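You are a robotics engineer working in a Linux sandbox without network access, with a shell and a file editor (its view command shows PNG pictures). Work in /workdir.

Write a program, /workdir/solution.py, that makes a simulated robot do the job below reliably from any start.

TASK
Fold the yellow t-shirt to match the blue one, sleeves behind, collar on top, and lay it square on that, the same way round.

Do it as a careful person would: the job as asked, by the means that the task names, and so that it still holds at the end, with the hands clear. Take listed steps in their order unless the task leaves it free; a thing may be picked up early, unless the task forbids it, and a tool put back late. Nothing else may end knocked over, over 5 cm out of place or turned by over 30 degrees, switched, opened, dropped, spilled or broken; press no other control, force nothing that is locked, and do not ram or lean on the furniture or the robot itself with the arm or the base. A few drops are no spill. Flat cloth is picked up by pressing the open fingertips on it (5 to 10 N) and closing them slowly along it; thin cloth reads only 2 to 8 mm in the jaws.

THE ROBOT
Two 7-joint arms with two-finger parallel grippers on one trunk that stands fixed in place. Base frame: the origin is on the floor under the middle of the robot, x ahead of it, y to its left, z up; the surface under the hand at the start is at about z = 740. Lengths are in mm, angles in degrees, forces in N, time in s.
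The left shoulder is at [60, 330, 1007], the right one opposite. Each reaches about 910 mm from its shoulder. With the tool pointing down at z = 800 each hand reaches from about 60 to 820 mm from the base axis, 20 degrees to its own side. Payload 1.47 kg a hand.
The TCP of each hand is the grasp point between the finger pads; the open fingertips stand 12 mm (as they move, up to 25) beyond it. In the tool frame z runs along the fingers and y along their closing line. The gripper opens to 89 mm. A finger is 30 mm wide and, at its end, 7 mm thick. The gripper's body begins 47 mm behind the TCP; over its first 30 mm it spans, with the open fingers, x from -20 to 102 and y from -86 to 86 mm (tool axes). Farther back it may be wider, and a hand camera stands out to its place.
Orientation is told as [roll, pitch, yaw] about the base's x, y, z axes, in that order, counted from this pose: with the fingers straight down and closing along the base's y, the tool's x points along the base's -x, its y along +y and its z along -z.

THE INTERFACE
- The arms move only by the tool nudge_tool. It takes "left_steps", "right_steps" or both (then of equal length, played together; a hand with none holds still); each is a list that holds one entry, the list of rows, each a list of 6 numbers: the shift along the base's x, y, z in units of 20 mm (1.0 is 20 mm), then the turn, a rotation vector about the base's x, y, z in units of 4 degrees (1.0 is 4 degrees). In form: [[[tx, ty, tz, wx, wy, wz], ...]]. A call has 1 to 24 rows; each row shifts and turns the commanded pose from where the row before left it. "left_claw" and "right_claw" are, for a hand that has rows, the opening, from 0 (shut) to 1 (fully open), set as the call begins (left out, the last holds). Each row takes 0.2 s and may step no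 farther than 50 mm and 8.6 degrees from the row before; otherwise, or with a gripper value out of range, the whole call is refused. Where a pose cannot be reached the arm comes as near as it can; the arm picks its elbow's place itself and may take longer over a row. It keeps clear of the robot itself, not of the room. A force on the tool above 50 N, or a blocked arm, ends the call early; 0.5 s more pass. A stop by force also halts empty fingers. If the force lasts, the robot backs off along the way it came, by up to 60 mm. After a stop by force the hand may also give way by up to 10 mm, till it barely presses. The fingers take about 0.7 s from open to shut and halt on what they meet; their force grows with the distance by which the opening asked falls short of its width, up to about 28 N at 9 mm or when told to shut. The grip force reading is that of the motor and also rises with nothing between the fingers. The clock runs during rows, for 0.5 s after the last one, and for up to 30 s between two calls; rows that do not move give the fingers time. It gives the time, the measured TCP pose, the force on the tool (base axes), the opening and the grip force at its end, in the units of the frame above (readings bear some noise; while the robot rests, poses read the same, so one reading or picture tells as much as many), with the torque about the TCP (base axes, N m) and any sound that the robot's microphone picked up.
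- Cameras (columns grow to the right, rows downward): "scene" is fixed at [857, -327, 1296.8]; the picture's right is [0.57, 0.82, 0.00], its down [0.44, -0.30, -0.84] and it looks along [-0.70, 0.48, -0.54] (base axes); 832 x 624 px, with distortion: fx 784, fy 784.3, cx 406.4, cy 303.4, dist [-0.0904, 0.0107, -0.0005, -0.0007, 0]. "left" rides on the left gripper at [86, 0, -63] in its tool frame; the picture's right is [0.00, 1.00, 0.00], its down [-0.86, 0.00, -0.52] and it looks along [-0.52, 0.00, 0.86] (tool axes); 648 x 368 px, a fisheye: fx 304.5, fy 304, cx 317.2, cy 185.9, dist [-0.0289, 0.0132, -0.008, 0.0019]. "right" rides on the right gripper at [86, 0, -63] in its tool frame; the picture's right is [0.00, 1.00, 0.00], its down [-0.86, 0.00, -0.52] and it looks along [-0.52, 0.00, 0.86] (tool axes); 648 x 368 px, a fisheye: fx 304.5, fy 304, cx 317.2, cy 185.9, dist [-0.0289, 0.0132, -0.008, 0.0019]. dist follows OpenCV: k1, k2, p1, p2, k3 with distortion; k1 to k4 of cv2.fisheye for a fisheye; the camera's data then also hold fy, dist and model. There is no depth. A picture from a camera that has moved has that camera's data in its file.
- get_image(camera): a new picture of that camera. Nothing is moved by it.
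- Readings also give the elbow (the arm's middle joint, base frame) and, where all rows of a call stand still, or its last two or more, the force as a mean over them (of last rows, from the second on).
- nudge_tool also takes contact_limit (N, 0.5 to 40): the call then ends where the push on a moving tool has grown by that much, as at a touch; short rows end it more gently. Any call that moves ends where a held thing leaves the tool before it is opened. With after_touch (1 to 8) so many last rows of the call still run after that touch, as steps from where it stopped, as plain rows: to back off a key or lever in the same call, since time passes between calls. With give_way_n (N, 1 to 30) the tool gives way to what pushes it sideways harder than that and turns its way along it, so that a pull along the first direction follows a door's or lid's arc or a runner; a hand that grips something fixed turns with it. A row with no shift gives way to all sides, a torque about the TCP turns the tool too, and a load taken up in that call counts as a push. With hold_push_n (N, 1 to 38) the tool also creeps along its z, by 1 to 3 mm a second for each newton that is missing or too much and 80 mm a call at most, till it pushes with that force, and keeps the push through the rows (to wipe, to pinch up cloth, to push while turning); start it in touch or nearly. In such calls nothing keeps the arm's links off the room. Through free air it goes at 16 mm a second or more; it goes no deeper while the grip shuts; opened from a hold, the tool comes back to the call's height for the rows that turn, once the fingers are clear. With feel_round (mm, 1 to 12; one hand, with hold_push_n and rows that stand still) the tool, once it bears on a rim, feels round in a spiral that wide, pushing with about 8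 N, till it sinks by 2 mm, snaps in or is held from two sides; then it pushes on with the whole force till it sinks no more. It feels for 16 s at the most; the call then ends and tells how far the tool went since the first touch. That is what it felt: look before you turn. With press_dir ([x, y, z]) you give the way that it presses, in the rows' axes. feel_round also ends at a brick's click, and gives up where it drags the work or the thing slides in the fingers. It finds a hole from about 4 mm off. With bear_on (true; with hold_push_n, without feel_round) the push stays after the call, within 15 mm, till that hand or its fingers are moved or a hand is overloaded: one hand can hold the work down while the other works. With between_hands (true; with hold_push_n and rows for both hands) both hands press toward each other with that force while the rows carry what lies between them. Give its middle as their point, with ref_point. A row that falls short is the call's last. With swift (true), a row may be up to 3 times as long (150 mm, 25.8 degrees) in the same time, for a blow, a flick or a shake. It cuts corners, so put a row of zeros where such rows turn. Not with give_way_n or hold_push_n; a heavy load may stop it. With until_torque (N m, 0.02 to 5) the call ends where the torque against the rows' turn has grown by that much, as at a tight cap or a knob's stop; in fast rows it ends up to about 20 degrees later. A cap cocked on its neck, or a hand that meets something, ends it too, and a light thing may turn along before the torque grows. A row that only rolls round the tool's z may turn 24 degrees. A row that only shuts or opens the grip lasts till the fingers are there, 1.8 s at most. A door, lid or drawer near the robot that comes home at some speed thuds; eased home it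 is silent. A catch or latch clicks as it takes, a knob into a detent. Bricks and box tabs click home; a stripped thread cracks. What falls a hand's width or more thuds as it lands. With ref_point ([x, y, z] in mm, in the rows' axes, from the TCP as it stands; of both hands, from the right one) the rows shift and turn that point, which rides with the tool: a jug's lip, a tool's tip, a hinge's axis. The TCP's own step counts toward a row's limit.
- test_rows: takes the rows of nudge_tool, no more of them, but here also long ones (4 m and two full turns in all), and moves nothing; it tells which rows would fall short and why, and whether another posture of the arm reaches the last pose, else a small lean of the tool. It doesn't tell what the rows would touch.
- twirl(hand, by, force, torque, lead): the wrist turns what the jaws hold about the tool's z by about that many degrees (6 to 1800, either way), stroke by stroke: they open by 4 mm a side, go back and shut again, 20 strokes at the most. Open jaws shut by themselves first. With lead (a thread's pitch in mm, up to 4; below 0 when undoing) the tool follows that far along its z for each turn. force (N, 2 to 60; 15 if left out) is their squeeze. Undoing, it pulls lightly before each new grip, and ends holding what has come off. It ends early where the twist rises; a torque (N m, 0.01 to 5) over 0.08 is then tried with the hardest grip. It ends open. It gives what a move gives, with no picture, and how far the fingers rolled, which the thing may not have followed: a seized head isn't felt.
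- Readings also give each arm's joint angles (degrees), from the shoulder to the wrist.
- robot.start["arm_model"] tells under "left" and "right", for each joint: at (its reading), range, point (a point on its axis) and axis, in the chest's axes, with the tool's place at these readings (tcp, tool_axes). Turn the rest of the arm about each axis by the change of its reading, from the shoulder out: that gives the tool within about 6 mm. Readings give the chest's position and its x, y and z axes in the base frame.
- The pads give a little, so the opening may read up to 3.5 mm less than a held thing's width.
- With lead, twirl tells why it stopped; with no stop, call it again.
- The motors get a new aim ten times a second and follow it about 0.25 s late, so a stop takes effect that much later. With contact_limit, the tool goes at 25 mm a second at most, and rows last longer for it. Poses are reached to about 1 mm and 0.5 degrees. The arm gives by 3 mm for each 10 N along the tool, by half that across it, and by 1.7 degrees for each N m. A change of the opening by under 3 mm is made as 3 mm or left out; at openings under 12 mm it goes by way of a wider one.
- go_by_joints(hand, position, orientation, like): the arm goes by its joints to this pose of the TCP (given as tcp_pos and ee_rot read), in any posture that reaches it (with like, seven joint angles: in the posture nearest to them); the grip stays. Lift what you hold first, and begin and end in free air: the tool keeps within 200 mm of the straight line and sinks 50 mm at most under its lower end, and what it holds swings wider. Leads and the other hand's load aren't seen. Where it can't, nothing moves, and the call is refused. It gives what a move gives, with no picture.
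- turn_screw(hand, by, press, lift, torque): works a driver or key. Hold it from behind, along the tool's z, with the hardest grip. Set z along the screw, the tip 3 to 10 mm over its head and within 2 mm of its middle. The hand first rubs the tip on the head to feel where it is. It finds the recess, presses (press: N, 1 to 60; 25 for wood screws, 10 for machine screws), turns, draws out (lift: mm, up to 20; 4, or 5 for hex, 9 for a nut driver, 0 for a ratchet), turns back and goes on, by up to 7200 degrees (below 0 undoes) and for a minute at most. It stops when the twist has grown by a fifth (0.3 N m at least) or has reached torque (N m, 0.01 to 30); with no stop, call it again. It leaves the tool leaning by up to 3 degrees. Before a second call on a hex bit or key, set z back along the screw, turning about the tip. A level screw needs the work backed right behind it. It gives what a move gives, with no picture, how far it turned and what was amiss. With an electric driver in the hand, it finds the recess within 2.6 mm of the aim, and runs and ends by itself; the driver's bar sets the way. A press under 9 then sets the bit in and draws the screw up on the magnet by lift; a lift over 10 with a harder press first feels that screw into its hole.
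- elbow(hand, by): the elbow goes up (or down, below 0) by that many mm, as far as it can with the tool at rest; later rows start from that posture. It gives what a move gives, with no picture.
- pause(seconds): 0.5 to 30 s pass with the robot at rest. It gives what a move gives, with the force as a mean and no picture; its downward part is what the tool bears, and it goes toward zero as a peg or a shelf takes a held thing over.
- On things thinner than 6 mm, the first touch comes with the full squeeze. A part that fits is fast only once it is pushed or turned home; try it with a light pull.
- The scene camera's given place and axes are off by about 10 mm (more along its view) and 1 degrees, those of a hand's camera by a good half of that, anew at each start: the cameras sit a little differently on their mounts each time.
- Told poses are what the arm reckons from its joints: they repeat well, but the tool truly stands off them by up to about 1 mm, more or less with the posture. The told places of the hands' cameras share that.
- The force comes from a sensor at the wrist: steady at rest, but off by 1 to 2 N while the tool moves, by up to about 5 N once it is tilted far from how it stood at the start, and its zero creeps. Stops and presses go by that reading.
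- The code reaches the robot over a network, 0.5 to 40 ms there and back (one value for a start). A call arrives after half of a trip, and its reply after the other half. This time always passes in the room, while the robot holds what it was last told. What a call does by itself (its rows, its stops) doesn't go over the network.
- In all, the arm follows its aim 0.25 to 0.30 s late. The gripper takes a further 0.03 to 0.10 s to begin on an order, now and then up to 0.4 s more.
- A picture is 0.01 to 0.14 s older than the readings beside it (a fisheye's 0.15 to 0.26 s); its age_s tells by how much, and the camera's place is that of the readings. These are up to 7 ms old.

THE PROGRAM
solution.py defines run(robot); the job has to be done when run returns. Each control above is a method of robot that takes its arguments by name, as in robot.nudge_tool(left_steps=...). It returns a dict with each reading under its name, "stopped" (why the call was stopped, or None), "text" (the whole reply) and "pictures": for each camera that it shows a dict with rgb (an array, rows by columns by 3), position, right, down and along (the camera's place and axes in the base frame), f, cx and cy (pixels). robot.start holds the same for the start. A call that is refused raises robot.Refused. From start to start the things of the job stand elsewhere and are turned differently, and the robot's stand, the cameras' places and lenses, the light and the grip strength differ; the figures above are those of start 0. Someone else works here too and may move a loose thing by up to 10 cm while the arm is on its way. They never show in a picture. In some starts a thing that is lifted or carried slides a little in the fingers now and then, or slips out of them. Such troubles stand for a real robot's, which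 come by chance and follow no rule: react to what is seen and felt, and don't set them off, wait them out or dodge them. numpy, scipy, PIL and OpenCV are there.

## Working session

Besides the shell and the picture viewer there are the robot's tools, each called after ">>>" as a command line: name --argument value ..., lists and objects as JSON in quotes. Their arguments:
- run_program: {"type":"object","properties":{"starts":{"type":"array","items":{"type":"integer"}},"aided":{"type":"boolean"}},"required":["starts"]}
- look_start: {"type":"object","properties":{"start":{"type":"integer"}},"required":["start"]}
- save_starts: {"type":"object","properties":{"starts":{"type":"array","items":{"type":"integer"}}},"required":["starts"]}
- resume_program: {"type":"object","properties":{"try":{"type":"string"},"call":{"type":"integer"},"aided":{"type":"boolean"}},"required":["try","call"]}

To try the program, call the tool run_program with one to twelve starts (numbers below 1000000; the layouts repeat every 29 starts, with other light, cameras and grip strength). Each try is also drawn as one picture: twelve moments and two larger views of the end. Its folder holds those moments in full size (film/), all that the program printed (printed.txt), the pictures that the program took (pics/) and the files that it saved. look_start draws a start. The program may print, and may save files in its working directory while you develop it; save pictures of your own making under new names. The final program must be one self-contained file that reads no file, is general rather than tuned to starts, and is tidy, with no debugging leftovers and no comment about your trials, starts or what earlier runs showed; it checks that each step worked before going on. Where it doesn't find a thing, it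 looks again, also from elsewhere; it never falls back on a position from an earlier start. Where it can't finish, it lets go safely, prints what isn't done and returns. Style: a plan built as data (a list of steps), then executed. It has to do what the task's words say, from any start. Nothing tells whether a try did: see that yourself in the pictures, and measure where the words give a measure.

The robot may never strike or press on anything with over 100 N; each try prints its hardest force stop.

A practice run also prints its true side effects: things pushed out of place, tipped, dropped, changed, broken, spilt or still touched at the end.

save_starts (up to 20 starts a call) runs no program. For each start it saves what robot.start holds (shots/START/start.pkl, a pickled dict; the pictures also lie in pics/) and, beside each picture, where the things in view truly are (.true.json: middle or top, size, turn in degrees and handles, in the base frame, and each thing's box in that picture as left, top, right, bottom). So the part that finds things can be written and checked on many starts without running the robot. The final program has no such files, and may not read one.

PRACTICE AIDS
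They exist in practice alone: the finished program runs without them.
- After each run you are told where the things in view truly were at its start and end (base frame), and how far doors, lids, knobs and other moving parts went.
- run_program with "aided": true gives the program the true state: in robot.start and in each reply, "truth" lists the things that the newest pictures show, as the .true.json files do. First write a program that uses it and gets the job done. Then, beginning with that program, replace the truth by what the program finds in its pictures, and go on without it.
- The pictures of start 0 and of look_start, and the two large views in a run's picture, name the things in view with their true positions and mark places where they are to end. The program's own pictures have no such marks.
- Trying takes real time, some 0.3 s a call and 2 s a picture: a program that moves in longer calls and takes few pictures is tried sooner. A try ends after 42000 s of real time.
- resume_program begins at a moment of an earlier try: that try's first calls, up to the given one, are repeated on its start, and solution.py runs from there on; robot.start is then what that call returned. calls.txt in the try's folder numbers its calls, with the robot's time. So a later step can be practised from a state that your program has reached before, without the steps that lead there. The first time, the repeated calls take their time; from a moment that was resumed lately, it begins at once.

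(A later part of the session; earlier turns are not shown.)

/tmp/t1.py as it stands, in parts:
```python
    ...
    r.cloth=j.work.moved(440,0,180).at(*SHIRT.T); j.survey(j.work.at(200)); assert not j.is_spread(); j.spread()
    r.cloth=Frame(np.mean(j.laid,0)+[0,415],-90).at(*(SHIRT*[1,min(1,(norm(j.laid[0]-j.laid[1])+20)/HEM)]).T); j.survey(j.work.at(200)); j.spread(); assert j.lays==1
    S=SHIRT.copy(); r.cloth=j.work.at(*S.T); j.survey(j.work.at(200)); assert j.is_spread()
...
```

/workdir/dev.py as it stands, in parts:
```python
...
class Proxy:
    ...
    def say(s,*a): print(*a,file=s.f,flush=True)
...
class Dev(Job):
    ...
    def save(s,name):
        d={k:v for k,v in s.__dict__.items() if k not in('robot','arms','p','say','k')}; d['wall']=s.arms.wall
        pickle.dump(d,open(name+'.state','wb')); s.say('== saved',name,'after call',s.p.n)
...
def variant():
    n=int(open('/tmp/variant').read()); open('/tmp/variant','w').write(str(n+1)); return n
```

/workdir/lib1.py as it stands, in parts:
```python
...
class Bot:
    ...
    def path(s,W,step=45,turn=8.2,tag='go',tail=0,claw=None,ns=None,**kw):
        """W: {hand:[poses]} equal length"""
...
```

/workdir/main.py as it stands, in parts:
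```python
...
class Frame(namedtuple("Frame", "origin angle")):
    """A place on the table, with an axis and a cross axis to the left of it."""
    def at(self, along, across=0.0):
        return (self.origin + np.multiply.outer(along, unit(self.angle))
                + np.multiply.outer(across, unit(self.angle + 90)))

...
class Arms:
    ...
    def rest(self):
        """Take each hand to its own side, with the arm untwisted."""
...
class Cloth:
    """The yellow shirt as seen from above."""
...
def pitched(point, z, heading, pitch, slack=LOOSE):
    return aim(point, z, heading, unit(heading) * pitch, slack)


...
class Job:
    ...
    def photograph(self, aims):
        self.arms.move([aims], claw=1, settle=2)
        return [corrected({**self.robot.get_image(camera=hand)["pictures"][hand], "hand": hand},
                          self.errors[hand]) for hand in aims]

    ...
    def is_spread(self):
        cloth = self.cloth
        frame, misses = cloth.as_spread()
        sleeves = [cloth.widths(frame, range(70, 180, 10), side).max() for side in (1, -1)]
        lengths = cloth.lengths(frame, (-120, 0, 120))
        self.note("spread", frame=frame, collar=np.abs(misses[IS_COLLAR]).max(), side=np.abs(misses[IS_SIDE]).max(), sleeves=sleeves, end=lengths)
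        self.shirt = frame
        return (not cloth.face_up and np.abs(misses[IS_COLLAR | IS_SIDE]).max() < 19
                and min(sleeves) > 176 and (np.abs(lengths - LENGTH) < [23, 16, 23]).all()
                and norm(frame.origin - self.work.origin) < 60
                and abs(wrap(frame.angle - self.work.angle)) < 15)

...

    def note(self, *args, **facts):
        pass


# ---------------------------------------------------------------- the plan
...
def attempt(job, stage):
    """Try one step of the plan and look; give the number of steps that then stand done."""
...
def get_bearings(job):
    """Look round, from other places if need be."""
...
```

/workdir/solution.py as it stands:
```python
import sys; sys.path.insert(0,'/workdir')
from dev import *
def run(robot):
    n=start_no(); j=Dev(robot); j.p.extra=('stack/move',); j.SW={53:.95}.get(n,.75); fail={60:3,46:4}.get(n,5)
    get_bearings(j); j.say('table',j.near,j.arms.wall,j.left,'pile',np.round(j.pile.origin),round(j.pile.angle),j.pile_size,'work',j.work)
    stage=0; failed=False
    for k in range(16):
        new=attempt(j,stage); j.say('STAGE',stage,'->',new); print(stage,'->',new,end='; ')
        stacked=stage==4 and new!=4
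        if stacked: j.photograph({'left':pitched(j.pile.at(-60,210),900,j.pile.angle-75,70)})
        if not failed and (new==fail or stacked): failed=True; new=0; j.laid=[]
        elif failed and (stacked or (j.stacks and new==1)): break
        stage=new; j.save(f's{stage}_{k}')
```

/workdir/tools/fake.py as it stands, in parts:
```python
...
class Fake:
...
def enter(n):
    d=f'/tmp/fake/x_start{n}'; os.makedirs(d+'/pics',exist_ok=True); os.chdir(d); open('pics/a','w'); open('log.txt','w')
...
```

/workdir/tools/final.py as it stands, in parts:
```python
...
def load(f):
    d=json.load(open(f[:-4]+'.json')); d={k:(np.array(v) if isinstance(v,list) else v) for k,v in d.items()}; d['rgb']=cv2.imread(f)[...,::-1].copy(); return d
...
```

```bash
cd /workdir && cat parts/4_plan.py; cat dev.py; cat build.py
```

```text
# ---------------------------------------------------------------- the plan

Step = namedtuple("Step", "name action check sides", defaults=[()])
PLAN = [
    Step("spread the shirt face down", Job.spread, Job.is_spread),
    Step("fold one side in", Job.fold_side, Job.is_folded, (1,)),
    Step("fold the other side in", Job.fold_side, Job.is_folded, (-1, 1)),
    Step("fold the hem up", Job.fold_hem, Job.is_packet),
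    Step("lay the shirt on the pile", Job.stack, Job.is_stacked),
]
MOST_MOVES = 48


def attempt(job, stage):
    """Try one step of the plan and look; give the number of steps that then stand done."""
    step = PLAN[stage]
    try:
        step.action(job, *step.sides)
    except (Mishap, job.robot.Refused) as trouble:
        print(f"{step.name}: {trouble}")
        job.let_go()
    job.survey(job.work.at(LENGTH / 2))
    for done in range(stage + 1, max(stage - 1, 0), -1):
        if PLAN[done - 1].check(job, *PLAN[done - 1].sides):
            return done
    return 0


def get_bearings(job):
    """Look round, from other places if need be."""
    for shift in (0, 80, -80):
        try:
            return job.look_round(shift)
        except Mishap as trouble:
            print(f"look round: {trouble}")
    raise Mishap("the things of the job were not found")


def run(robot):
    job, stage = Job(robot), 0
    try:
        get_bearings(job)
        for _ in range(MOST_MOVES):
            stage = attempt(job, stage)
            if stage == len(PLAN):
                print("The yellow shirt lies folded on the blue one.")
                return
    except (Mishap, robot.Refused) as trouble:
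        print(f"Giving up: {trouble}")
        job.arms.stay(HANDS, 3, claw=1)
    print("Not done: " + "; ".join(step.name for step in PLAN[stage:]))
"""dev wrapper: logs the calls of main.Job"""
import sys, os, time, pickle, traceback
sys.path.insert(0,'/workdir')
import main
from main import *
class Proxy:
    def __init__(s,robot):
        s.r=robot; s.start=robot.start; s.Refused=robot.Refused; s.f=open('log.txt','a'); s.t0=time.time(); s.n=0; s.arms=None; s.extra=()
    def say(s,*a): print(*a,file=s.f,flush=True)
    def __getattr__(s,name):
        def call(**kw):
            r=getattr(s.r,name)(**kw); s.n+=1
            tag='/'.join(f.name for f in traceback.extract_stack()[:-1] if f.filename.endswith('main.py') and f.name not in('send','play','<listcomp>','run','stay','attempt'))
            if name=='get_image':
                s.say(f'#{s.n} pic',tag,sorted(os.listdir('pics'))[-1]); T=r.get('truth') or []
                if isinstance(T,dict): T=T.get('things',[])
                for t in T:
                    if 'yellow' in t['name'] and kw['camera']!='left' or 'blue' in t['name'] and 'is_stacked' in tag: s.say('   TRUE',{k:v for k,v in t.items() if k!='box'})
                return r
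            A=Arms.__new__(Arms); A.reading=r; P=A.poses()
            if name!='go_by_joints' or 'left_grip_width' in r:
              s.say(f"#{s.n} [{time.time()-s.t0:4.0f} {r['clock']:5.1f}] {tag}",*[f"| {' '.join(str(int(round(v))) for v in P[h])} F{r[h+'_ft_force'][2]:.0f} w{r[h+'_grip_width']:.1f} J{','.join(str(int(round(v))) for v in np.array(r[h+'_joint angles'])[[0,1,2,6]])}" for h in HANDS],(r['stopped'] or '')[:60],*[(k+': '+str(v))[:150] for k,v in r.items() if 'reach' in k or 'sound' in k or 'clear' in k])
            if s.extra and tag in s.extra: s.get_image(camera='scene')
            return r
        return call
def px(p): return tuple(np.round(to_cell(p)[::-1]).astype(int).tolist())
class Dev(Job):
    def __init__(s,robot):
        s.p=Proxy(robot); s.k=0; super().__init__(s.p); s.say=s.p.say
    def cloth_in(s,pictures,height,share):
        c=super().cloth_in(pictures,height,share); s.k+=1
        V=[overhead(p,height) for p in pictures]
        w=[cv2.distanceTransform(v.seen.astype('u1'),cv2.DIST_L2,3)[...,None]**3+1e-6 for v in V]
        im=(sum(v.rgb*x for v,x in zip(V,w))/sum(w)).astype('u1')
        pickle.dump(dict(im=im,outline=None if c is None else c.outline,print=None if c is None else np.packbits(c.print),n=s.p.n),open(f'seen{s.k:02d}.pkl','wb'))
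        if c is not None:
            f,ms=c.as_spread(); s.say(f'   seen{s.k:02d} area {c.area/100:.0f} up {c.face_up} hem {len(c.hem())} fit {np.abs(ms).mean():.1f} {np.round(f.origin)} {wrap(f.angle):.0f}')
        return c
    def note(s,name,**facts):
        f=lambda v: f'{np.round(v.origin).tolist()}@{wrap(v.angle):.1f}' if isinstance(v,Frame) else np.round(np.asarray(v,float)).astype(int).tolist()
        s.say('   NOTE',name,*[f'{k}={f(v)}' for k,v in facts.items()])
    def pic(s,c): s.robot.get_image(camera=c)
    def save(s,name):
        d={k:v for k,v in s.__dict__.items() if k not in('robot','arms','p','say','k')}; d['wall']=s.arms.wall
        pickle.dump(d,open(name+'.state','wb')); s.say('== saved',name,'after call',s.p.n)
    def load(s,path):
        d=pickle.load(open('/workdir/runs/'+path+'.state','rb')); s.arms.wall=d.pop('wall'); s.__dict__.update(d)
def start_no(): return int(os.getcwd().split('start')[-1])
def variant():
    n=int(open('/tmp/variant').read()); open('/tmp/variant','w').write(str(n+1)); return n
import glob
src='\n\n'.join(open(f).read().rstrip('\n')+'\n' for f in sorted(glob.glob('/workdir/parts/[0-9]_*.py')))
open('/workdir/main.py','w').write(src)
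```

```bash
cd /workdir && sed -i 's/assert j.lays==1/assert j.lays==2/' tools/t1.py && python3 build.py && time python3 tools/t1.py 18 4 6 2>&1 | tail -30; nproc; free -g
```

```text
18 table 283 pile [ 614. -327.] -26 work Frame(origin=array([323.,   0.]), angle=0) 8
False
15
4 table 349 pile [566.  19.] -28 work Frame(origin=array([359., 420.]), angle=-25) 8
False
17
6 table 349 pile [ 634. -193.] 28 work Frame(origin=array([359., 120.]), angle=0) 8
False
16
2
               total        used        free      shared  buff/cache   available
Mem:               3           0           3           0           0           3
Swap:              0           0           0
real	0m48.224s
user	0m48.603s
sys	0m1.141s
```

```bash
cd /workdir && cat tools/fake.py; ls runs | tail -20; grep -h "NOTE" /tmp/*/log.txt 2>/dev/null | tail -8
```

```text
"""kinematic stand-in for the robot: checks row limits and python errors; renders a flat synthetic scene"""
import pickle, json, numpy as np, os, sys, copy, cv2
from scipy.spatial.transform import Rotation as Rot
sys.path.insert(0,'/workdir'); import main as M
class Fake:
    class Refused(Exception): pass
    def __init__(s,n):
        s.start=pickle.load(open(f'/workdir/shots/{n}/start.pkl','rb')); s.st={k:v for k,v in s.start.items() if k not in('pictures','arm_model')}
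        T=[t for f in('right','scene','left') for t in json.load(open(f'/workdir/shots/{n}/pics/000_{f}.true.json'))['things']]
        b=[t for t in T if 'blue' in t['name']][0]; y=[t for t in T if 'yellow' in t['name']][0]
        s.pile=M.Frame(np.array(b['centre'][:2],float),b['yaw']+90); s.yc=y['centre'][1]
        s.cloth=M.Frame(np.array(y['centre'][:2],float),0).at(*np.array([(130,-70),(20,100),(-60,110),(-110,-20),(-30,-90)],float).T); s.apple=None
        rng=np.random.default_rng(0); s.noise=cv2.GaussianBlur(rng.normal(0,1,M.GRID.shape[:2]).astype('f4'),(0,0),2)[...,None]
        s.x0=350 if n in(2,3,4,6,7,15,16) else 285; s.hook=None; s.worst=[]
    def ground(s):
        g=np.zeros(M.GRID.shape[:2]+(3,),'f4'); g[:]=(150,130,120); X,Y=M.GRID[...,0],M.GRID[...,1]
        g[(X>s.x0)&(X<s.x0+650)&(abs(Y-s.yc+150)<490)]=(90,112,135)
        g[M.filled(M.rectangle(s.pile,(219,177)))]=(60,90,160); g[M.filled(M.rectangle(s.pile.moved(-40),(50,50)))]=(190,40,40)
        g[M.filled(s.cloth)]=(200,160,50)
        if s.apple is not None: g[M.filled(M.rectangle(s.apple,(50,50)))]=(190,40,40)
        return np.clip(g*(1+s.noise*.35),0,255).astype('u1')
    def get_image(s,camera):
        p=dict(s.start['pictures'][camera]); R=Rot.from_euler('xyz',s.st[camera+'_ee_rot'],degrees=True).as_matrix()@np.diag([-1.,1,-1])
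        p['position']=np.array(s.st[camera+'_tcp_pos'])+R@[86,0,-63]; p['right']=R@[0,1,0]; p['down']=R@[-.856,0,-.517]; p['along']=R@[-.517,0,.856]; p['dist']=np.zeros(4)
        u,v=np.meshgrid((np.arange(648)-p['cx'])/p['f'],(np.arange(368)-p['cy'])/p['fy']); t=np.hypot(u,v)+1e-9
        d=(np.sin(t)*u/t)[...,None]*p['right']+(np.sin(t)*v/t)[...,None]*p['down']+np.cos(t)[...,None]*p['along']
        k=(745-p['position'][2])/np.minimum(d[...,2],-1e-3); c=M.to_cell(p['position'][:2]+k[...,None]*d[...,:2]).astype('f4')
        p['rgb']=cv2.remap(s.ground(),c[...,1],c[...,0],cv2.INTER_LINEAR); return {'pictures':{camera:p}}
    def nudge_tool(s,**kw):
        s.st=dict(s.st); L=set(); s.st['stopped']=None
        for h in('left','right'):
            if h+'_steps' in kw:
                rows=np.array(kw[h+'_steps'][0],float); L.add(len(rows)); k=3 if kw.get('swift') else 1
                assert 1<=len(rows)<=24 and np.linalg.norm(rows[:,:3],axis=1).max()*20<=50*k and np.linalg.norm(rows[:,3:],axis=1).max()*4<=8.6*k
                if 'contact_limit' in kw: rows=rows[:2]; s.st['stopped']='touch'
                p=np.array(s.st[h+'_tcp_pos']); R=Rot.from_euler('xyz',s.st[h+'_ee_rot'],degrees=True)
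                for r in rows: p=p+r[:3]*20; R=Rot.from_rotvec(r[3:]*4,degrees=True)*R
                if 'hold_push_n' in kw and h+'_claw' not in kw: p[2]-=10
                s.st[h+'_ft_force']=[0,0,7*('hold_push_n' in kw)]
                s.st[h+'_tcp_pos']=p.tolist(); s.st[h+'_ee_rot']=R.as_euler('xyz',degrees=True).tolist()
                if h+'_claw' in kw: s.st[h+'_grip_width']=max(3,89*kw[h+'_claw'])
        assert len(L)==1; s.st['clock']+=0.2*L.pop()+0.6
        A=M.Arms.__new__(M.Arms); A.reading=s.st; P=A.poses(); sh={h:M.arm_shape(h,P[h]) for h in P}
        gap=(M.norm(sh['left'][1][:,None]-sh['right'][1])-M.RADII[:,None]-M.RADII).min()
        s.st.pop('clear',0)
        if gap<8 or any(not 235<v[0]<640 for v in sh.values()): s.st['clear']=f"BAD gap {gap:.0f} spans {[round(v[0]) for v in sh.values()]}"
        if s.hook: s.hook(s)
        return s.st
    def go_by_joints(s,hand,position,orientation,like=None):
        s.st=dict(s.st); s.st['stopped']=None; s.st.pop('clear',0); s.st[hand+'_tcp_pos']=list(position); s.st[hand+'_ee_rot']=list(orientation); s.st[hand+'_joint angles']=list(like); s.st['clock']+=3; return s.st
    def pause(s,seconds): s.st['clock']+=seconds; return s.st
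def enter(n):
    d=f'/tmp/fake/x_start{n}'; os.makedirs(d+'/pics',exist_ok=True); os.chdir(d); open('pics/a','w'); open('log.txt','w')
if __name__=='__main__':
    import solution
    for n in sys.argv[1:]:
        enter(n); solution.run(Fake(int(n))); t=open('log.txt').read(); print(n,t.count('\n'),'lines; BAD',t.count('BAD'))
020_start6
020_start9
021_start0
021_start18
021_start2
021_start24
021_start4
021_start9
022_start1
022_start11
022_start17
022_start18
022_start22
022_start6
023_start32
023_start33
023_start46
023_start47
023_start53
023_start60
```

```bash
cd /workdir && grep -h "NOTE" /tmp/fake/x_start6/log.txt | tail -5
```

```text
   NOTE folded frame=[358.0, 121.0]@-0.2 left=[78, 78, 77, 74, 73, 70, 68, 67] right=[128, 185, 192, 155, 154, 156, 156, 155] collar=2 worst=2 end=429
   NOTE folded frame=[358.0, 121.0]@-0.3 left=[78, 78, 77, 74, 72, 70, 68, 67] right=[79, 79, 77, 75, 74, 70, 69, 65] collar=2 worst=3 end=429
   NOTE packet frame=[447.0, 120.0]@0.2 size=[217, 180] local=[88, 0] fold=[196, 196, 197] widths=[[90, 90, 90, 90], [90, 90, 90, 91]] hem=[-19, -19, -20]
   NOTE stacked local=[-2, 1] turn=0 size=[201, 165] pile=[206, 166] edges=[-4, 1, 0, -1] jutting=1 apple=[-45, 0] bare=0
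   NOTE faults faults=[49, 102, 0, 7, 0, 0]
```

```bash
cd /workdir && cat > tools/mk.py <<'EOF'
"""mk.py dev [moves] -> one-file solution.py with logging;  mk.py final -> tidy solution.py"""
import sys, re, subprocess
subprocess.run(['python3','/workdir/build.py'])
src=open('/workdir/main.py').read()
if sys.argv[1]=='final':
    src=src.replace('\n    def note(self, *args, **facts):\n        pass\n','')
    src=''.join(l for l in src.splitlines(True) if 'self.note(' not in l)
else:
    dev=open('/workdir/dev.py').read().split('from main import *\n')[1].split('def variant')[0]
    dev=dev.replace("f.filename.endswith('main.py')","f.filename.endswith('solution.py') and f.name not in('call','cloth_in')")
    dev=''.join(l for l in dev.splitlines(True) if 'def load' not in l and "'/workdir/runs/'" not in l)
    src+='\nimport sys, os, time, pickle, traceback\n'+dev+f'''
def run(robot):
    j=Dev(robot); j.p.extra=('stack/move',)
    get_bearings(j); j.say('table',j.near,j.arms.wall,j.left,'pile',np.round(j.pile.origin),round(j.pile.angle),j.pile_size,'work',j.work)
    stage=0
    for k in range({int(sys.argv[2])}):
        stacks=j.stacks; new=attempt(j,stage); j.say('STAGE',stage,'->',new); print(stage,'->',new,end='; ')
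        stage=new; j.save(f's{{stage}}_{{k}}')
        if j.stacks>stacks:
            j.photograph({{'left':pitched(j.pile.at(-60,210),900,j.pile.angle-75,70)}})
            if {'True' if len(sys.argv)<4 else 'stage==5'}: break
            j.arms.rest()
'''
open('/workdir/solution.py','w').write(src)
EOF
python3 tools/mk.py dev 12 && tail -15 solution.py && cat > tools/t2.py <<'EOF'
import sys; sys.path[:0]=['/workdir','/workdir/tools']
from fake import *
import solution
enter(6); solution.run(Fake(6)); print(open('log.txt').read()[-1500:])
EOF
python3 tools/t2.py; cat tools/final.py tools/tr.py tools/story.py
```

```text
        d={k:v for k,v in s.__dict__.items() if k not in('robot','arms','p','say','k')}; d['wall']=s.arms.wall
        pickle.dump(d,open(name+'.state','wb')); s.say('== saved',name,'after call',s.p.n)
def start_no(): return int(os.getcwd().split('start')[-1])

def run(robot):
    j=Dev(robot); j.p.extra=('stack/move',)
    get_bearings(j); j.say('table',j.near,j.arms.wall,j.left,'pile',np.round(j.pile.origin),round(j.pile.angle),j.pile_size,'work',j.work)
    stage=0
    for k in range(12):
        stacks=j.stacks; new=attempt(j,stage); j.say('STAGE',stage,'->',new); print(stage,'->',new,end='; ')
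        stage=new; j.save(f's{stage}_{k}')
        if j.stacks>stacks:
            j.photograph({'left':pitched(j.pile.at(-60,210),900,j.pile.angle-75,70)})
            if True: break
            j.arms.rest()
0 -> 0; 0 -> 0; 0 -> 0; 0 -> 0; 0 -> 0; 0 -> 0; 0 -> 0; 0 -> 0; 0 -> 0; 0 -> 0; 0 -> 0; 0 -> 0;  [  25 610.7] spread/fling/hang/move | 694 302 1220 -89 24 -1 F0 w3.0 J-27,15,0,0 | 694 38 1220 92 34 20 F0 w3.0 J-27,15,0,0 touch
#298 [  25 612.9] spread/fling/move | 724 299 800 -90 0 -30 F0 w3.0 J-27,15,0,0 | 724 41 800 90 0 30 F0 w3.0 J-27,15,0,0 
#299 [  25 614.1] spread/fling/move | 774 299 760 -90 2 -16 F0 w3.0 J-27,15,0,0 | 774 41 760 90 16 22 F0 w3.0 J-27,15,0,0 
#300 [  25 614.9] spread/fling/release | 774 299 760 -90 2 -16 F0 w35.6 J-27,15,0,0 | 774 41 760 90 16 22 F0 w35.6 J-27,15,0,0 
#301 [  25 616.5] spread/fling/release/move | 773 309 904 -90 6 -16 F0 w35.6 J-27,15,0,0 | 765 28 901 90 16 22 F0 w35.6 J-27,15,0,0 
#302 [  25 619.5] survey/rest | 773 309 904 -90 6 -16 F0 w35.6 J-27,15,0,0 | 520 -560 1000 -27 0 0 F0 w35.6 J-27,15,0,0 
#303 [  25 622.5] survey/rest | 520 560 1000 27 0 0 F0 w35.6 J-27,15,0,0 | 520 -560 1000 -27 0 0 F0 w35.6 J-27,15,0,0 
#304 [  25 626.7] survey/photograph/move | 573 300 1100 -87 0 -34 F0 w89.0 J-27,15,0,0 | 573 -60 1100 87 0 34 F0 w89.0 J-27,15,0,0 
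#305 pic survey/photograph a
#306 pic survey/photograph a
#307 [  25 629.7] survey/rest | 520 560 1000 27 0 0 F0 w89.0 J-27,15,0,0 | 573 -60 1100 87 0 34 F0 w89.0 J-27,15,0,0 
#308 [  25 632.7] survey/rest | 520 560 1000 27 0 0 F0 w89.0 J-27,15,0,0 | 520 -560 1000 -27 0 0 F0 w89.0 J-27,15,0,0 
   seen14 area 301 up False hem 0 fit 103.9 [791.  25.] 156
   NOTE spread frame=[791.0, 25.0]@156.1 collar=82 side=138 sleeves=[67, 76] end=[0, 300, 0]
STAGE 0 -> 0
== saved s0_11 after call 308

"""final.py OUT dir... : each is_stacked view in the pile's frame, with the true rectangle (or the found one)"""
import sys,glob,pickle,ast,json; sys.path[:0]=['/workdir','/workdir/tools']
from main import *; from montage import montage
def load(f):
    d=json.load(open(f[:-4]+'.json')); d={k:(np.array(v) if isinstance(v,list) else v) for k,v in d.items()}; d['rgb']=cv2.imread(f)[...,::-1].copy(); return d
ims=[];N=[]
for D in sys.argv[2:]:
    D+='/'; S=pickle.load(open(sorted(glob.glob(D+'*.state'))[0],'rb')); L=open(D+'log.txt').read().splitlines(); P=S['pile']
    for l in [l for l in L if ' pic ' in l and 'is_stacked' in l]:
        f=D+'pics/'+l.split()[-1].replace('.json','.png')
        p=load(f); p=corrected(p,S['errors']['left' if 'left' in f else 'right']); v=overhead(p,794)
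        u,w=np.meshgrid(np.arange(155,-155,-.75),np.arange(140,-140,-.75),indexing='ij'); c=to_cell(P.at(u,w)).astype('f4')
        im=cv2.remap(v.rgb,c[...,1],c[...,0],cv2.INTER_CUBIC); im=np.clip(im*1.1,0,255).astype('u1')[...,::-1].copy()
        cv2.rectangle(im,(187-126,204-153),(187+126,204+153),(255,255,255),1); ims.append(im); N.append(D[5:])
montage(ims,sys.argv[1],min(len(ims),5),1,N)
"""tr.py dir... : truth of the stack phase in the pile's frame"""
import sys,re,ast; sys.path.insert(0,'/workdir')
from main import *
def R(a): return np.round(a).astype(int).tolist()
for d in sys.argv[1:]:
    L=open(d+'/log.txt').read().splitlines()
    blue=[ast.literal_eval(l.split('TRUE ')[1]) for l in L if 'TRUE' in l and 'blue' in l]
    if not blue: print(d,'no truth'); continue
    b=blue[-1]; P=Frame(np.array(b['centre'][:2]),b['yaw']+90); print('==',d,'pile',b['centre'],b['yaw']+90)
    on=False; last=None; hand=None
    for l in L:
        if 'stack/take' in l: on=True
        if not on: continue
        if l.startswith('#') and '|' in l:
            p=[np.array(x.split()[:3],float) for x in l.split('|')[1:3]]; hand=(p[0]+p[1])/2
        if 'TRUE' in l and 'yellow' in l:
            t=ast.literal_eval(l.split('TRUE ')[1])
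            if t==last or 'corners' not in t: continue
            last=t; c=P.local(np.array(t['corners'])[:,:2]); oc=np.array(t['own_corners']); n=t['neck']
            e=c[1]-c[0]; a=wrap(bearing(e),90); F=Frame(c.mean(0),a); sz=np.ptp(F.local(c),axis=0)
            print(' hand',R(P.local(hand[:2])),int(hand[2]),'| mid',R(c.mean(0)),'size',R(sz),'turn',R(a),'top',t['top_z'],'neck',R(P.local(np.array(n[:2]))),int(n[2]),'own',[R(P.local(o[:2]))+[int(o[2])] for o in oc])
        if 'NOTE stacked' in l: print(l)
"""story.py OUT cols scale dir[:first_stage_line[:last]]... : the view after every attempt, labelled with the action"""
import sys,re; sys.path[:0]=['/workdir','/workdir/tools']
from seen import *
ims=[];N=[];cols=int(sys.argv[2])
for a in sys.argv[4:]:
    a=a.split(':'); items=[]; stacked=False; act='start'; last=None; grips=[]
    for l in open(a[0]+'/log.txt'):
        m=re.search(r'\] (\w+)/(\w+)',l)
        if m and m[1] in('fold_side','fold_hem','stack') and m[2]!='survey': act=m[1]
        elif m and m[1]=='spread' and m[2] not in('find_pile',): act=m[2]
        if 'press_and_close' in l: g=[np.array(x.split()[:2],float) for x in l.split('|')[1:3] if int(x.split()[2])<830]; grips=g
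        m=re.match(r'\s+seen(\d+)',l)
        if m and not stacked: last=m[1]
        stacked='is_stacked' in l or ('TRUE' in l and stacked) if l.strip() else False
        if l.startswith('STAGE') or l.startswith('table'):
            if items: items[-1][2]=grips; items[-1][1]+=' >'+act
            items.append([last,l.split()[-1] if l.startswith('STAGE') else '',[]]); grips=[]
    items=items[int(a[1]) if len(a)>1 else 0:int(a[2]) if len(a)>2 else None]
    for k,lab,g in items:
        f=f'{a[0]}/seen{k}.pkl'; im,l=draw(f,290); o=pickle.load(open(f,'rb'))['outline']; c=(o.min(0)+o.max(0))/2
        for q in g: cv2.drawMarker(im,tuple(int(v) for v in (im.shape[0]/2-(q-c)/CELL)[::-1]),(255,0,255),cv2.MARKER_CROSS,16,2)
        ims.append(im); N.append(l[4:l.index(' A')]+l[l.index(' @'):]+' '+lab)
    while len(ims)%cols: ims.append(ims[0]*0); N.append('')
montage(ims,sys.argv[1],cols,float(sys.argv[3]),N)
```

>>> run_program --starts '[76,82,61,62,63,65]' --aided true

```text
start 76: the program crashed; ended at 114 s after 62 calls; force stops 0; side effects: none; picture: runs/024_start76/film.png
truly, at the start (base frame, mm): yellow t-shirt middle [478.0, -27.0, 766.0], its own corners (two of the hem, then the upper outer ends) [[497.0, -29.0, 741.0], [450.0, 19.0, 741.0], [420.0, 48.0, 745.0], [560.0, -82.0, 741.0]], the middle of its top edge [449.0, 85.0, 741.0], 24% lying open; folded blue t-shirt middle [619.0, -328.0, 771.0], turned -116.0 degrees; folded green t-shirt middle [628.0, -324.0, 750.0], turned -118.0 degrees
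truly, at the end (base frame, mm): yellow t-shirt middle [640.0, 69.0, 750.0], its own corners (two of the hem, then the upper outer ends) [[497.0, -135.0, 744.0], [400.0, 157.0, 742.0], [638.0, 150.0, 741.0], [771.0, -74.0, 741.0]], the middle of its top edge [760.0, 173.0, 742.0], 66% lying open; folded blue t-shirt middle [619.0, -328.0, 771.0], turned -116.0 degrees; folded green t-shirt middle [628.0, -324.0, 750.0], turned -118.0 degrees
0 -> 0; Traceback (most recent call last):
  File "<frozen runpy>", line 203, in _run_module_as_main
  File "<frozen runpy>", line 88, in _run_code
  File "solution.py", line 1179, in run
    stage=new; j.save(f's{stage}_{k}')
               ~~~~~~^^^^^^^^^^^^^^^^^
  File "solution.py", line 1170, in save
    pickle.dump(d,open(name+'.state','wb')); s.say('== saved',name,'after call',s.p.n)
    ~~~~~~~~~~~^^^^^^^^^^^^^^^^^^^^^^^^^^^^
_pickle.PicklingError: Can't pickle <class '<run_path>.Frame'>: import of module '<run_path>' failed

start 82: the program crashed; ended at 111 s after 62 calls; force stops 0; side effects: none; picture: runs/024_start82/film.png
truly, at the start (base frame, mm): yellow t-shirt middle [489.0, -6.0, 766.0], its own corners (two of the hem, then the upper outer ends) [[507.0, -12.0, 741.0], [470.0, 43.0, 741.0], [446.0, 78.0, 745.0], [559.0, -76.0, 741.0]], the middle of its top edge [482.0, 108.0, 741.0], 24% lying open; folded blue t-shirt middle [546.0, -421.0, 771.0], turned -100.0 degrees; folded green t-shirt middle [556.0, -424.0, 750.0], turned -102.0 degrees
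truly, at the end (base frame, mm): yellow t-shirt middle [632.0, 71.0, 747.0], its own corners (two of the hem, then the upper outer ends) [[488.0, -141.0, 754.0], [377.0, 147.0, 748.0], [602.0, 157.0, 741.0], [786.0, -80.0, 751.0]], the middle of its top edge [760.0, 171.0, 742.0], 75% lying open; folded blue t-shirt middle [546.0, -421.0, 771.0], turned -100.0 degrees; folded green t-shirt middle [556.0, -424.0, 750.0], turned -102.0 degrees
0 -> 0; Traceback (most recent call last):
  File "<frozen runpy>", line 203, in _run_module_as_main
  File "<frozen runpy>", line 88, in _run_code
  File "solution.py", line 1179, in run
    stage=new; j.save(f's{stage}_{k}')
               ~~~~~~^^^^^^^^^^^^^^^^^
  File "solution.py", line 1170, in save
    pickle.dump(d,open(name+'.state','wb')); s.say('== saved',name,'after call',s.p.n)
    ~~~~~~~~~~~^^^^^^^^^^^^^^^^^^^^^^^^^^^^
_pickle.PicklingError: Can't pickle <class '<run_path>.Frame'>: import of module '<run_path>' failed

start 61: the program crashed; ended at 112 s after 62 calls; force stops 0; side effects: none; picture: runs/024_start61/film.png
truly, at the start (base frame, mm): yellow t-shirt middle [586.0, -35.0, 766.0], its own corners (two of the hem, then the upper outer ends) [[604.0, -40.0, 741.0], [564.0, 14.0, 741.0], [539.0, 47.0, 745.0], [659.0, -101.0, 741.0]], the middle of its top edge [573.0, 79.0, 741.0], 24% lying open; folded blue t-shirt middle [533.0, -388.0, 771.0], turned -100.0 degrees
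truly, at the end (base frame, mm): yellow t-shirt middle [669.0, 69.0, 747.0], its own corners (two of the hem, then the upper outer ends) [[529.0, -143.0, 755.0], [414.0, 144.0, 745.0], [640.0, 157.0, 741.0], [805.0, -79.0, 741.0]], the middle of its top edge [797.0, 167.0, 742.0], 76% lying open; folded blue t-shirt middle [533.0, -388.0, 771.0], turned -100.0 degrees; folded green t-shirt middle [543.0, -390.0, 750.0], turned -103.0 degrees
0 -> 0; Traceback (most recent call last):
  File "<frozen runpy>", line 203, in _run_module_as_main
  File "<frozen runpy>", line 88, in _run_code
  File "solution.py", line 1179, in run
    stage=new; j.save(f's{stage}_{k}')
               ~~~~~~^^^^^^^^^^^^^^^^^
  File "solution.py", line 1170, in save
    pickle.dump(d,open(name+'.state','wb')); s.say('== saved',name,'after call',s.p.n)
    ~~~~~~~~~~~^^^^^^^^^^^^^^^^^^^^^^^^^^^^
_pickle.PicklingError: Can't pickle <class '<run_path>.Frame'>: import of module '<run_path>' failed

start 62: the program crashed; ended at 102 s after 55 calls; force stops 0; side effects: none; picture: runs/024_start62/film.png
truly, at the start (base frame, mm): yellow t-shirt middle [552.0, 237.0, 766.0], its own corners (two of the hem, then the upper outer ends) [[569.0, 228.0, 741.0], [543.0, 290.0, 741.0], [526.0, 328.0, 745.0], [608.0, 156.0, 741.0]], the middle of its top edge [566.0, 351.0, 741.0], 24% lying open; folded blue t-shirt middle [570.0, 16.0, 771.0], turned -118.0 degrees; folded green t-shirt middle [579.0, 19.0, 750.0], turned -121.0 degrees
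truly, at the end (base frame, mm): yellow t-shirt middle [660.0, 365.0, 749.0], its own corners (two of the hem, then the upper outer ends) [[432.0, 255.0, 742.0], [492.0, 561.0, 742.0], [743.0, 443.0, 741.0], [712.0, 180.0, 741.0]], the middle of its top edge [822.0, 392.0, 742.0], 68% lying open
0 -> 0; Traceback (most recent call last):
  File "<frozen runpy>", line 203, in _run_module_as_main
  File "<frozen runpy>", line 88, in _run_code
  File "solution.py", line 1179, in run
    stage=new; j.save(f's{stage}_{k}')
               ~~~~~~^^^^^^^^^^^^^^^^^
  File "solution.py", line 1170, in save
    pickle.dump(d,open(name+'.state','wb')); s.say('== saved',name,'after call',s.p.n)
    ~~~~~~~~~~~^^^^^^^^^^^^^^^^^^^^^^^^^^^^
_pickle.PicklingError: Can't pickle <class '<run_path>.Frame'>: import of module '<run_path>' failed

start 63: the program crashed; ended at 120 s after 62 calls; force stops 0; side effects: none; picture: runs/024_start63/film.png
truly, at the start (base frame, mm): yellow t-shirt middle [474.0, 136.0, 766.0], its own corners (two of the hem, then the upper outer ends) [[493.0, 132.0, 741.0], [451.0, 184.0, 741.0], [425.0, 217.0, 745.0], [550.0, 72.0, 741.0]], the middle of its top edge [458.0, 250.0, 741.0], 24% lying open; folded blue t-shirt middle [463.0, -223.0, 771.0], turned -98.0 degrees; folded green t-shirt middle [473.0, -226.0, 750.0], turned -101.0 degrees
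truly, at the end (base frame, mm): yellow t-shirt middle [609.0, 169.0, 748.0], its own corners (two of the hem, then the upper outer ends) [[467.0, -44.0, 754.0], [355.0, 239.0, 742.0], [613.0, 275.0, 741.0], [746.0, 23.0, 741.0]], the middle of its top edge [735.0, 267.0, 742.0], 75% lying open; folded blue t-shirt middle [463.0, -223.0, 771.0], turned -98.0 degrees; folded green t-shirt middle [473.0, -226.0, 750.0], turned -101.0 degrees
0 -> 0; Traceback (most recent call last):
  File "<frozen runpy>", line 203, in _run_module_as_main
  File "<frozen runpy>", line 88, in _run_code
  File "solution.py", line 1179, in run
    stage=new; j.save(f's{stage}_{k}')
               ~~~~~~^^^^^^^^^^^^^^^^^
  File "solution.py", line 1170, in save
    pickle.dump(d,open(name+'.state','wb')); s.say('== saved',name,'after call',s.p.n)
    ~~~~~~~~~~~^^^^^^^^^^^^^^^^^^^^^^^^^^^^
_pickle.PicklingError: Can't pickle <class '<run_path>.Frame'>: import of module '<run_path>' failed

start 65: the program crashed; ended at 122 s after 63 calls; force stops 0; side effects: none; picture: runs/024_start65/film.png
truly, at the start (base frame, mm): yellow t-shirt middle [622.0, 155.0, 766.0], its own corners (two of the hem, then the upper outer ends) [[640.0, 150.0, 741.0], [600.0, 204.0, 741.0], [575.0, 237.0, 745.0], [695.0, 89.0, 741.0]], the middle of its top edge [609.0, 269.0, 741.0], 24% lying open; folded blue t-shirt middle [589.0, -148.0, 771.0], turned -60.0 degrees; folded green t-shirt middle [595.0, -143.0, 750.0], turned -62.0 degrees
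truly, at the end (base frame, mm): yellow t-shirt middle [641.0, 228.0, 747.0], its own corners (two of the hem, then the upper outer ends) [[504.0, 14.0, 752.0], [390.0, 299.0, 750.0], [615.0, 422.0, 741.0], [749.0, 97.0, 750.0]], the middle of its top edge [775.0, 318.0, 742.0], 76% lying open
0 -> 0; Traceback (most recent call last):
  File "<frozen runpy>", line 203, in _run_module_as_main
  File "<frozen runpy>", line 88, in _run_code
  File "solution.py", line 1179, in run
    stage=new; j.save(f's{stage}_{k}')
               ~~~~~~^^^^^^^^^^^^^^^^^
  File "solution.py", line 1170, in save
    pickle.dump(d,open(name+'.state','wb')); s.say('== saved',name,'after call',s.p.n)
    ~~~~~~~~~~~^^^^^^^^^^^^^^^^^^^^^^^^^^^^
_pickle.PicklingError: Can't pickle <class '<run_path>.Frame'>: import of module '<run_path>' failed
```

```bash
cd /workdir && python3 - <<'EOF'
s=open('dev.py').read()
s=s.replace("d={k:v for k,v in s.__dict__.items() if k not in('robot','arms','p','say','k')}; d['wall']=s.arms.wall",
"d={k:({'Frame':tuple(v)} if isinstance(v,Frame) else {'Cloth':(v.outline,v.print)} if isinstance(v,Cloth) else v) for k,v in s.__dict__.items() if k not in('robot','arms','p','say','k')}; d['wall']=s.arms.wall")
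s=s.replace("d=pickle.load(open('/workdir/runs/'+path+'.state','rb')); s.arms.wall","d=state('/workdir/runs/'+path+'.state'); s.arms.wall")
s=s.replace("def variant():","def variant_():pass\ndef state(f): return {k:(Frame(*v['Frame']) if isinstance(v,dict) and 'Frame' in v else Cloth(*v['Cloth']) if isinstance(v,dict) and 'Cloth' in v else v) for k,v in pickle.load(open(f,'rb')).items()}\ndef variant():")
open('dev.py','w').write(s)
s=open('tools/final.py').read()
s=s.replace("from main import *;","from dev import *;").replace("S=pickle.load(open(sorted(glob.glob(D+'*.state'))[0],'rb'))","S=state(max(glob.glob(D+'*.state'),key=os.path.getmtime))")
open('tools/final.py','w').write(s)
s=open('tools/t2.py').read()
s=s.replace("import solution\n","import runpy\nrun=runpy.run_path('/workdir/solution.py')['run']\n").replace("solution.run(","run(").replace("-1500","-300")
open('tools/t2.py','w').write(s)
EOF
python3 tools/mk.py dev 2 && python3 tools/t2.py && python3 tools/mk.py dev 12 && grep -n "workdir" solution.py; grep -h "^#6[0-9]" runs/024_start76/log.txt | tail -2
```

```text
0 -> 0; 0 -> 0; 1.1] survey/rest | 520 560 1000 27 0 0 F0 w89.0 J-27,15,0,0 | 520 -560 1000 -27 0 0 F0 w89.0 J-27,15,0,0 
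   seen04 area 301 up False hem 0 fit 103.9 [791.  25.] 156
   NOTE spread frame=[791.0, 25.0]@156.1 collar=82 side=138 sleeves=[67, 76] end=[0, 300, 0]
STAGE 0 -> 0
== saved s0_1 after call 78

#61 [ 779 111.6] survey/rest | 600 340 1115 -86 0 -33 F0 w88.8 J-29,20,16,-97 | 520 -561 1001 -27 0 0 F-0 w88.8 J-23,7,-3,0 
#62 [ 782 114.2] survey/rest | 520 560 1000 27 0 0 F-0 w88.8 J-24,7,-2,0 | 520 -561 1000 -27 0 0 F-1 w88.8 J-23,7,-3,0 
```

>>> run_program --starts '[76,82,61,62,63,65]' --aided true

```text
start 76: the program ran to its end; ended at 403 s after 198 calls; force stops 0; side effects: none; picture: runs/025_start76/film.png
truly, at the start (base frame, mm): yellow t-shirt middle [478.0, -27.0, 766.0], its own corners (two of the hem, then the upper outer ends) [[497.0, -29.0, 741.0], [450.0, 19.0, 741.0], [420.0, 48.0, 745.0], [560.0, -82.0, 741.0]], the middle of its top edge [449.0, 85.0, 741.0], 24% lying open; folded blue t-shirt middle [619.0, -328.0, 771.0], turned -116.0 degrees; folded green t-shirt middle [628.0, -324.0, 750.0], turned -118.0 degrees
truly, at the end (base frame, mm): yellow t-shirt middle [602.0, -321.0, 796.0], its own corners (two of the hem, then the upper outer ends) [[714.0, -333.0, 792.0], [671.0, -392.0, 789.0], [606.0, -356.0, 790.0], [611.0, -364.0, 802.0]], the middle of its top edge [695.0, -378.0, 783.0], 26% lying open; folded blue t-shirt middle [619.0, -328.0, 771.0], turned -116.0 degrees; folded green t-shirt middle [628.0, -324.0, 750.0], turned -118.0 degrees
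0 -> 0; 0 -> 0; 0 -> 1; 1 -> 2; 2 -> 3; 3 -> 4; 4 -> 5;

start 82: the program ran to its end; ended at 402 s after 199 calls; force stops 0; side effects: none; picture: runs/025_start82/film.png
truly, at the start (base frame, mm): yellow t-shirt middle [489.0, -6.0, 766.0], its own corners (two of the hem, then the upper outer ends) [[507.0, -12.0, 741.0], [470.0, 43.0, 741.0], [446.0, 78.0, 745.0], [559.0, -76.0, 741.0]], the middle of its top edge [482.0, 108.0, 741.0], 24% lying open; folded blue t-shirt middle [546.0, -421.0, 771.0], turned -100.0 degrees; folded green t-shirt middle [556.0, -424.0, 750.0], turned -102.0 degrees
truly, at the end (base frame, mm): yellow t-shirt middle [525.0, -416.0, 795.0], its own corners (two of the hem, then the upper outer ends) [[634.0, -360.0, 786.0], [597.0, -470.0, 787.0], [541.0, -444.0, 796.0], [590.0, -445.0, 807.0]], the middle of its top edge [634.0, -448.0, 783.0], 29% lying open; folded blue t-shirt middle [546.0, -421.0, 771.0], turned -100.0 degrees; folded green t-shirt middle [556.0, -424.0, 750.0], turned -102.0 degrees
0 -> 0; 0 -> 0; 0 -> 1; 1 -> 2; 2 -> 3; 3 -> 4; 4 -> 5;

start 61: the program ran to its end; ended at 397 s after 199 calls; force stops 0; side effects: none; picture: runs/025_start61/film.png
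truly, at the start (base frame, mm): yellow t-shirt middle [586.0, -35.0, 766.0], its own corners (two of the hem, then the upper outer ends) [[604.0, -40.0, 741.0], [564.0, 14.0, 741.0], [539.0, 47.0, 745.0], [659.0, -101.0, 741.0]], the middle of its top edge [573.0, 79.0, 741.0], 24% lying open; folded blue t-shirt middle [533.0, -388.0, 771.0], turned -100.0 degrees
truly, at the end (base frame, mm): yellow t-shirt middle [520.0, -382.0, 796.0], its own corners (two of the hem, then the upper outer ends) [[625.0, -373.0, 792.0], [607.0, -433.0, 788.0], [548.0, -438.0, 790.0], [568.0, -345.0, 804.0]], the middle of its top edge [623.0, -401.0, 786.0], 25% lying open; folded blue t-shirt middle [533.0, -388.0, 771.0], turned -100.0 degrees; folded green t-shirt middle [543.0, -390.0, 750.0], turned -103.0 degrees
0 -> 0; 0 -> 0; 0 -> 1; 1 -> 2; 2 -> 3; 3 -> 4; 4 -> 5;

start 62: the program ran to its end; ended at 710 s after 323 calls; force stops 0; side effects: none; picture: runs/025_start62/film.png
truly, at the start (base frame, mm): yellow t-shirt middle [552.0, 237.0, 766.0], its own corners (two of the hem, then the upper outer ends) [[569.0, 228.0, 741.0], [543.0, 290.0, 741.0], [526.0, 328.0, 745.0], [608.0, 156.0, 741.0]], the middle of its top edge [566.0, 351.0, 741.0], 24% lying open; folded blue t-shirt middle [570.0, 16.0, 771.0], turned -118.0 degrees; folded green t-shirt middle [579.0, 19.0, 750.0], turned -121.0 degrees
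truly, at the end (base frame, mm): yellow t-shirt middle [616.0, 363.0, 744.0], its own corners (two of the hem, then the upper outer ends) [[719.0, 121.0, 753.0], [412.0, 176.0, 742.0], [527.0, 443.0, 741.0], [866.0, 443.0, 747.0]], the middle of its top edge [636.0, 554.0, 742.0], 91% lying open
0 -> 0; 0 -> 0; 0 -> 1; 1 -> 2; 2 -> 3; 3 -> 0; 0 -> 0; 0 -> 0; 0 -> 0; 0 -> 0; 0 -> 0; 0 -> 0;

start 63: the program ran to its end; ended at 398 s after 190 calls; force stops 0; side effects: none; picture: runs/025_start63/film.png
truly, at the start (base frame, mm): yellow t-shirt middle [474.0, 136.0, 766.0], its own corners (two of the hem, then the upper outer ends) [[493.0, 132.0, 741.0], [451.0, 184.0, 741.0], [425.0, 217.0, 745.0], [550.0, 72.0, 741.0]], the middle of its top edge [458.0, 250.0, 741.0], 24% lying open; folded blue t-shirt middle [463.0, -223.0, 771.0], turned -98.0 degrees; folded green t-shirt middle [473.0, -226.0, 750.0], turned -101.0 degrees
truly, at the end (base frame, mm): yellow t-shirt middle [446.0, -221.0, 796.0], its own corners (two of the hem, then the upper outer ends) [[562.0, -185.0, 787.0], [523.0, -272.0, 802.0], [458.0, -272.0, 792.0], [470.0, -214.0, 796.0]], the middle of its top edge [541.0, -253.0, 787.0], 26% lying open; folded blue t-shirt middle [463.0, -223.0, 771.0], turned -98.0 degrees; folded green t-shirt middle [473.0, -226.0, 750.0], turned -101.0 degrees
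0 -> 0; 0 -> 0; 0 -> 1; 1 -> 2; 2 -> 3; 3 -> 4; 4 -> 0;

start 65: the program ran to its end; ended at 672 s after 332 calls; force stops 0; side effects: none; picture: runs/025_start65/film.png
truly, at the start (base frame, mm): yellow t-shirt middle [622.0, 155.0, 766.0], its own corners (two of the hem, then the upper outer ends) [[640.0, 150.0, 741.0], [600.0, 204.0, 741.0], [575.0, 237.0, 745.0], [695.0, 89.0, 741.0]], the middle of its top edge [609.0, 269.0, 741.0], 24% lying open; folded blue t-shirt middle [589.0, -148.0, 771.0], turned -60.0 degrees; folded green t-shirt middle [595.0, -143.0, 750.0], turned -62.0 degrees
truly, at the end (base frame, mm): yellow t-shirt middle [541.0, 195.0, 748.0], its own corners (two of the hem, then the upper outer ends) [[757.0, 198.0, 748.0], [746.0, 170.0, 769.0], [467.0, 170.0, 769.0], [435.0, 230.0, 762.0]], the middle of its top edge [348.0, 206.0, 742.0], 46% lying open
0 -> 0; 0 -> 0; spread the shirt face down: the right hand has no hold of the cloth
0 -> 0; 0 -> 0; 0 -> 0; 0 -> 0; 0 -> 0; 0 -> 0; 0 -> 0; 0 -> 1; 1 -> 2; 2 -> 3;
```

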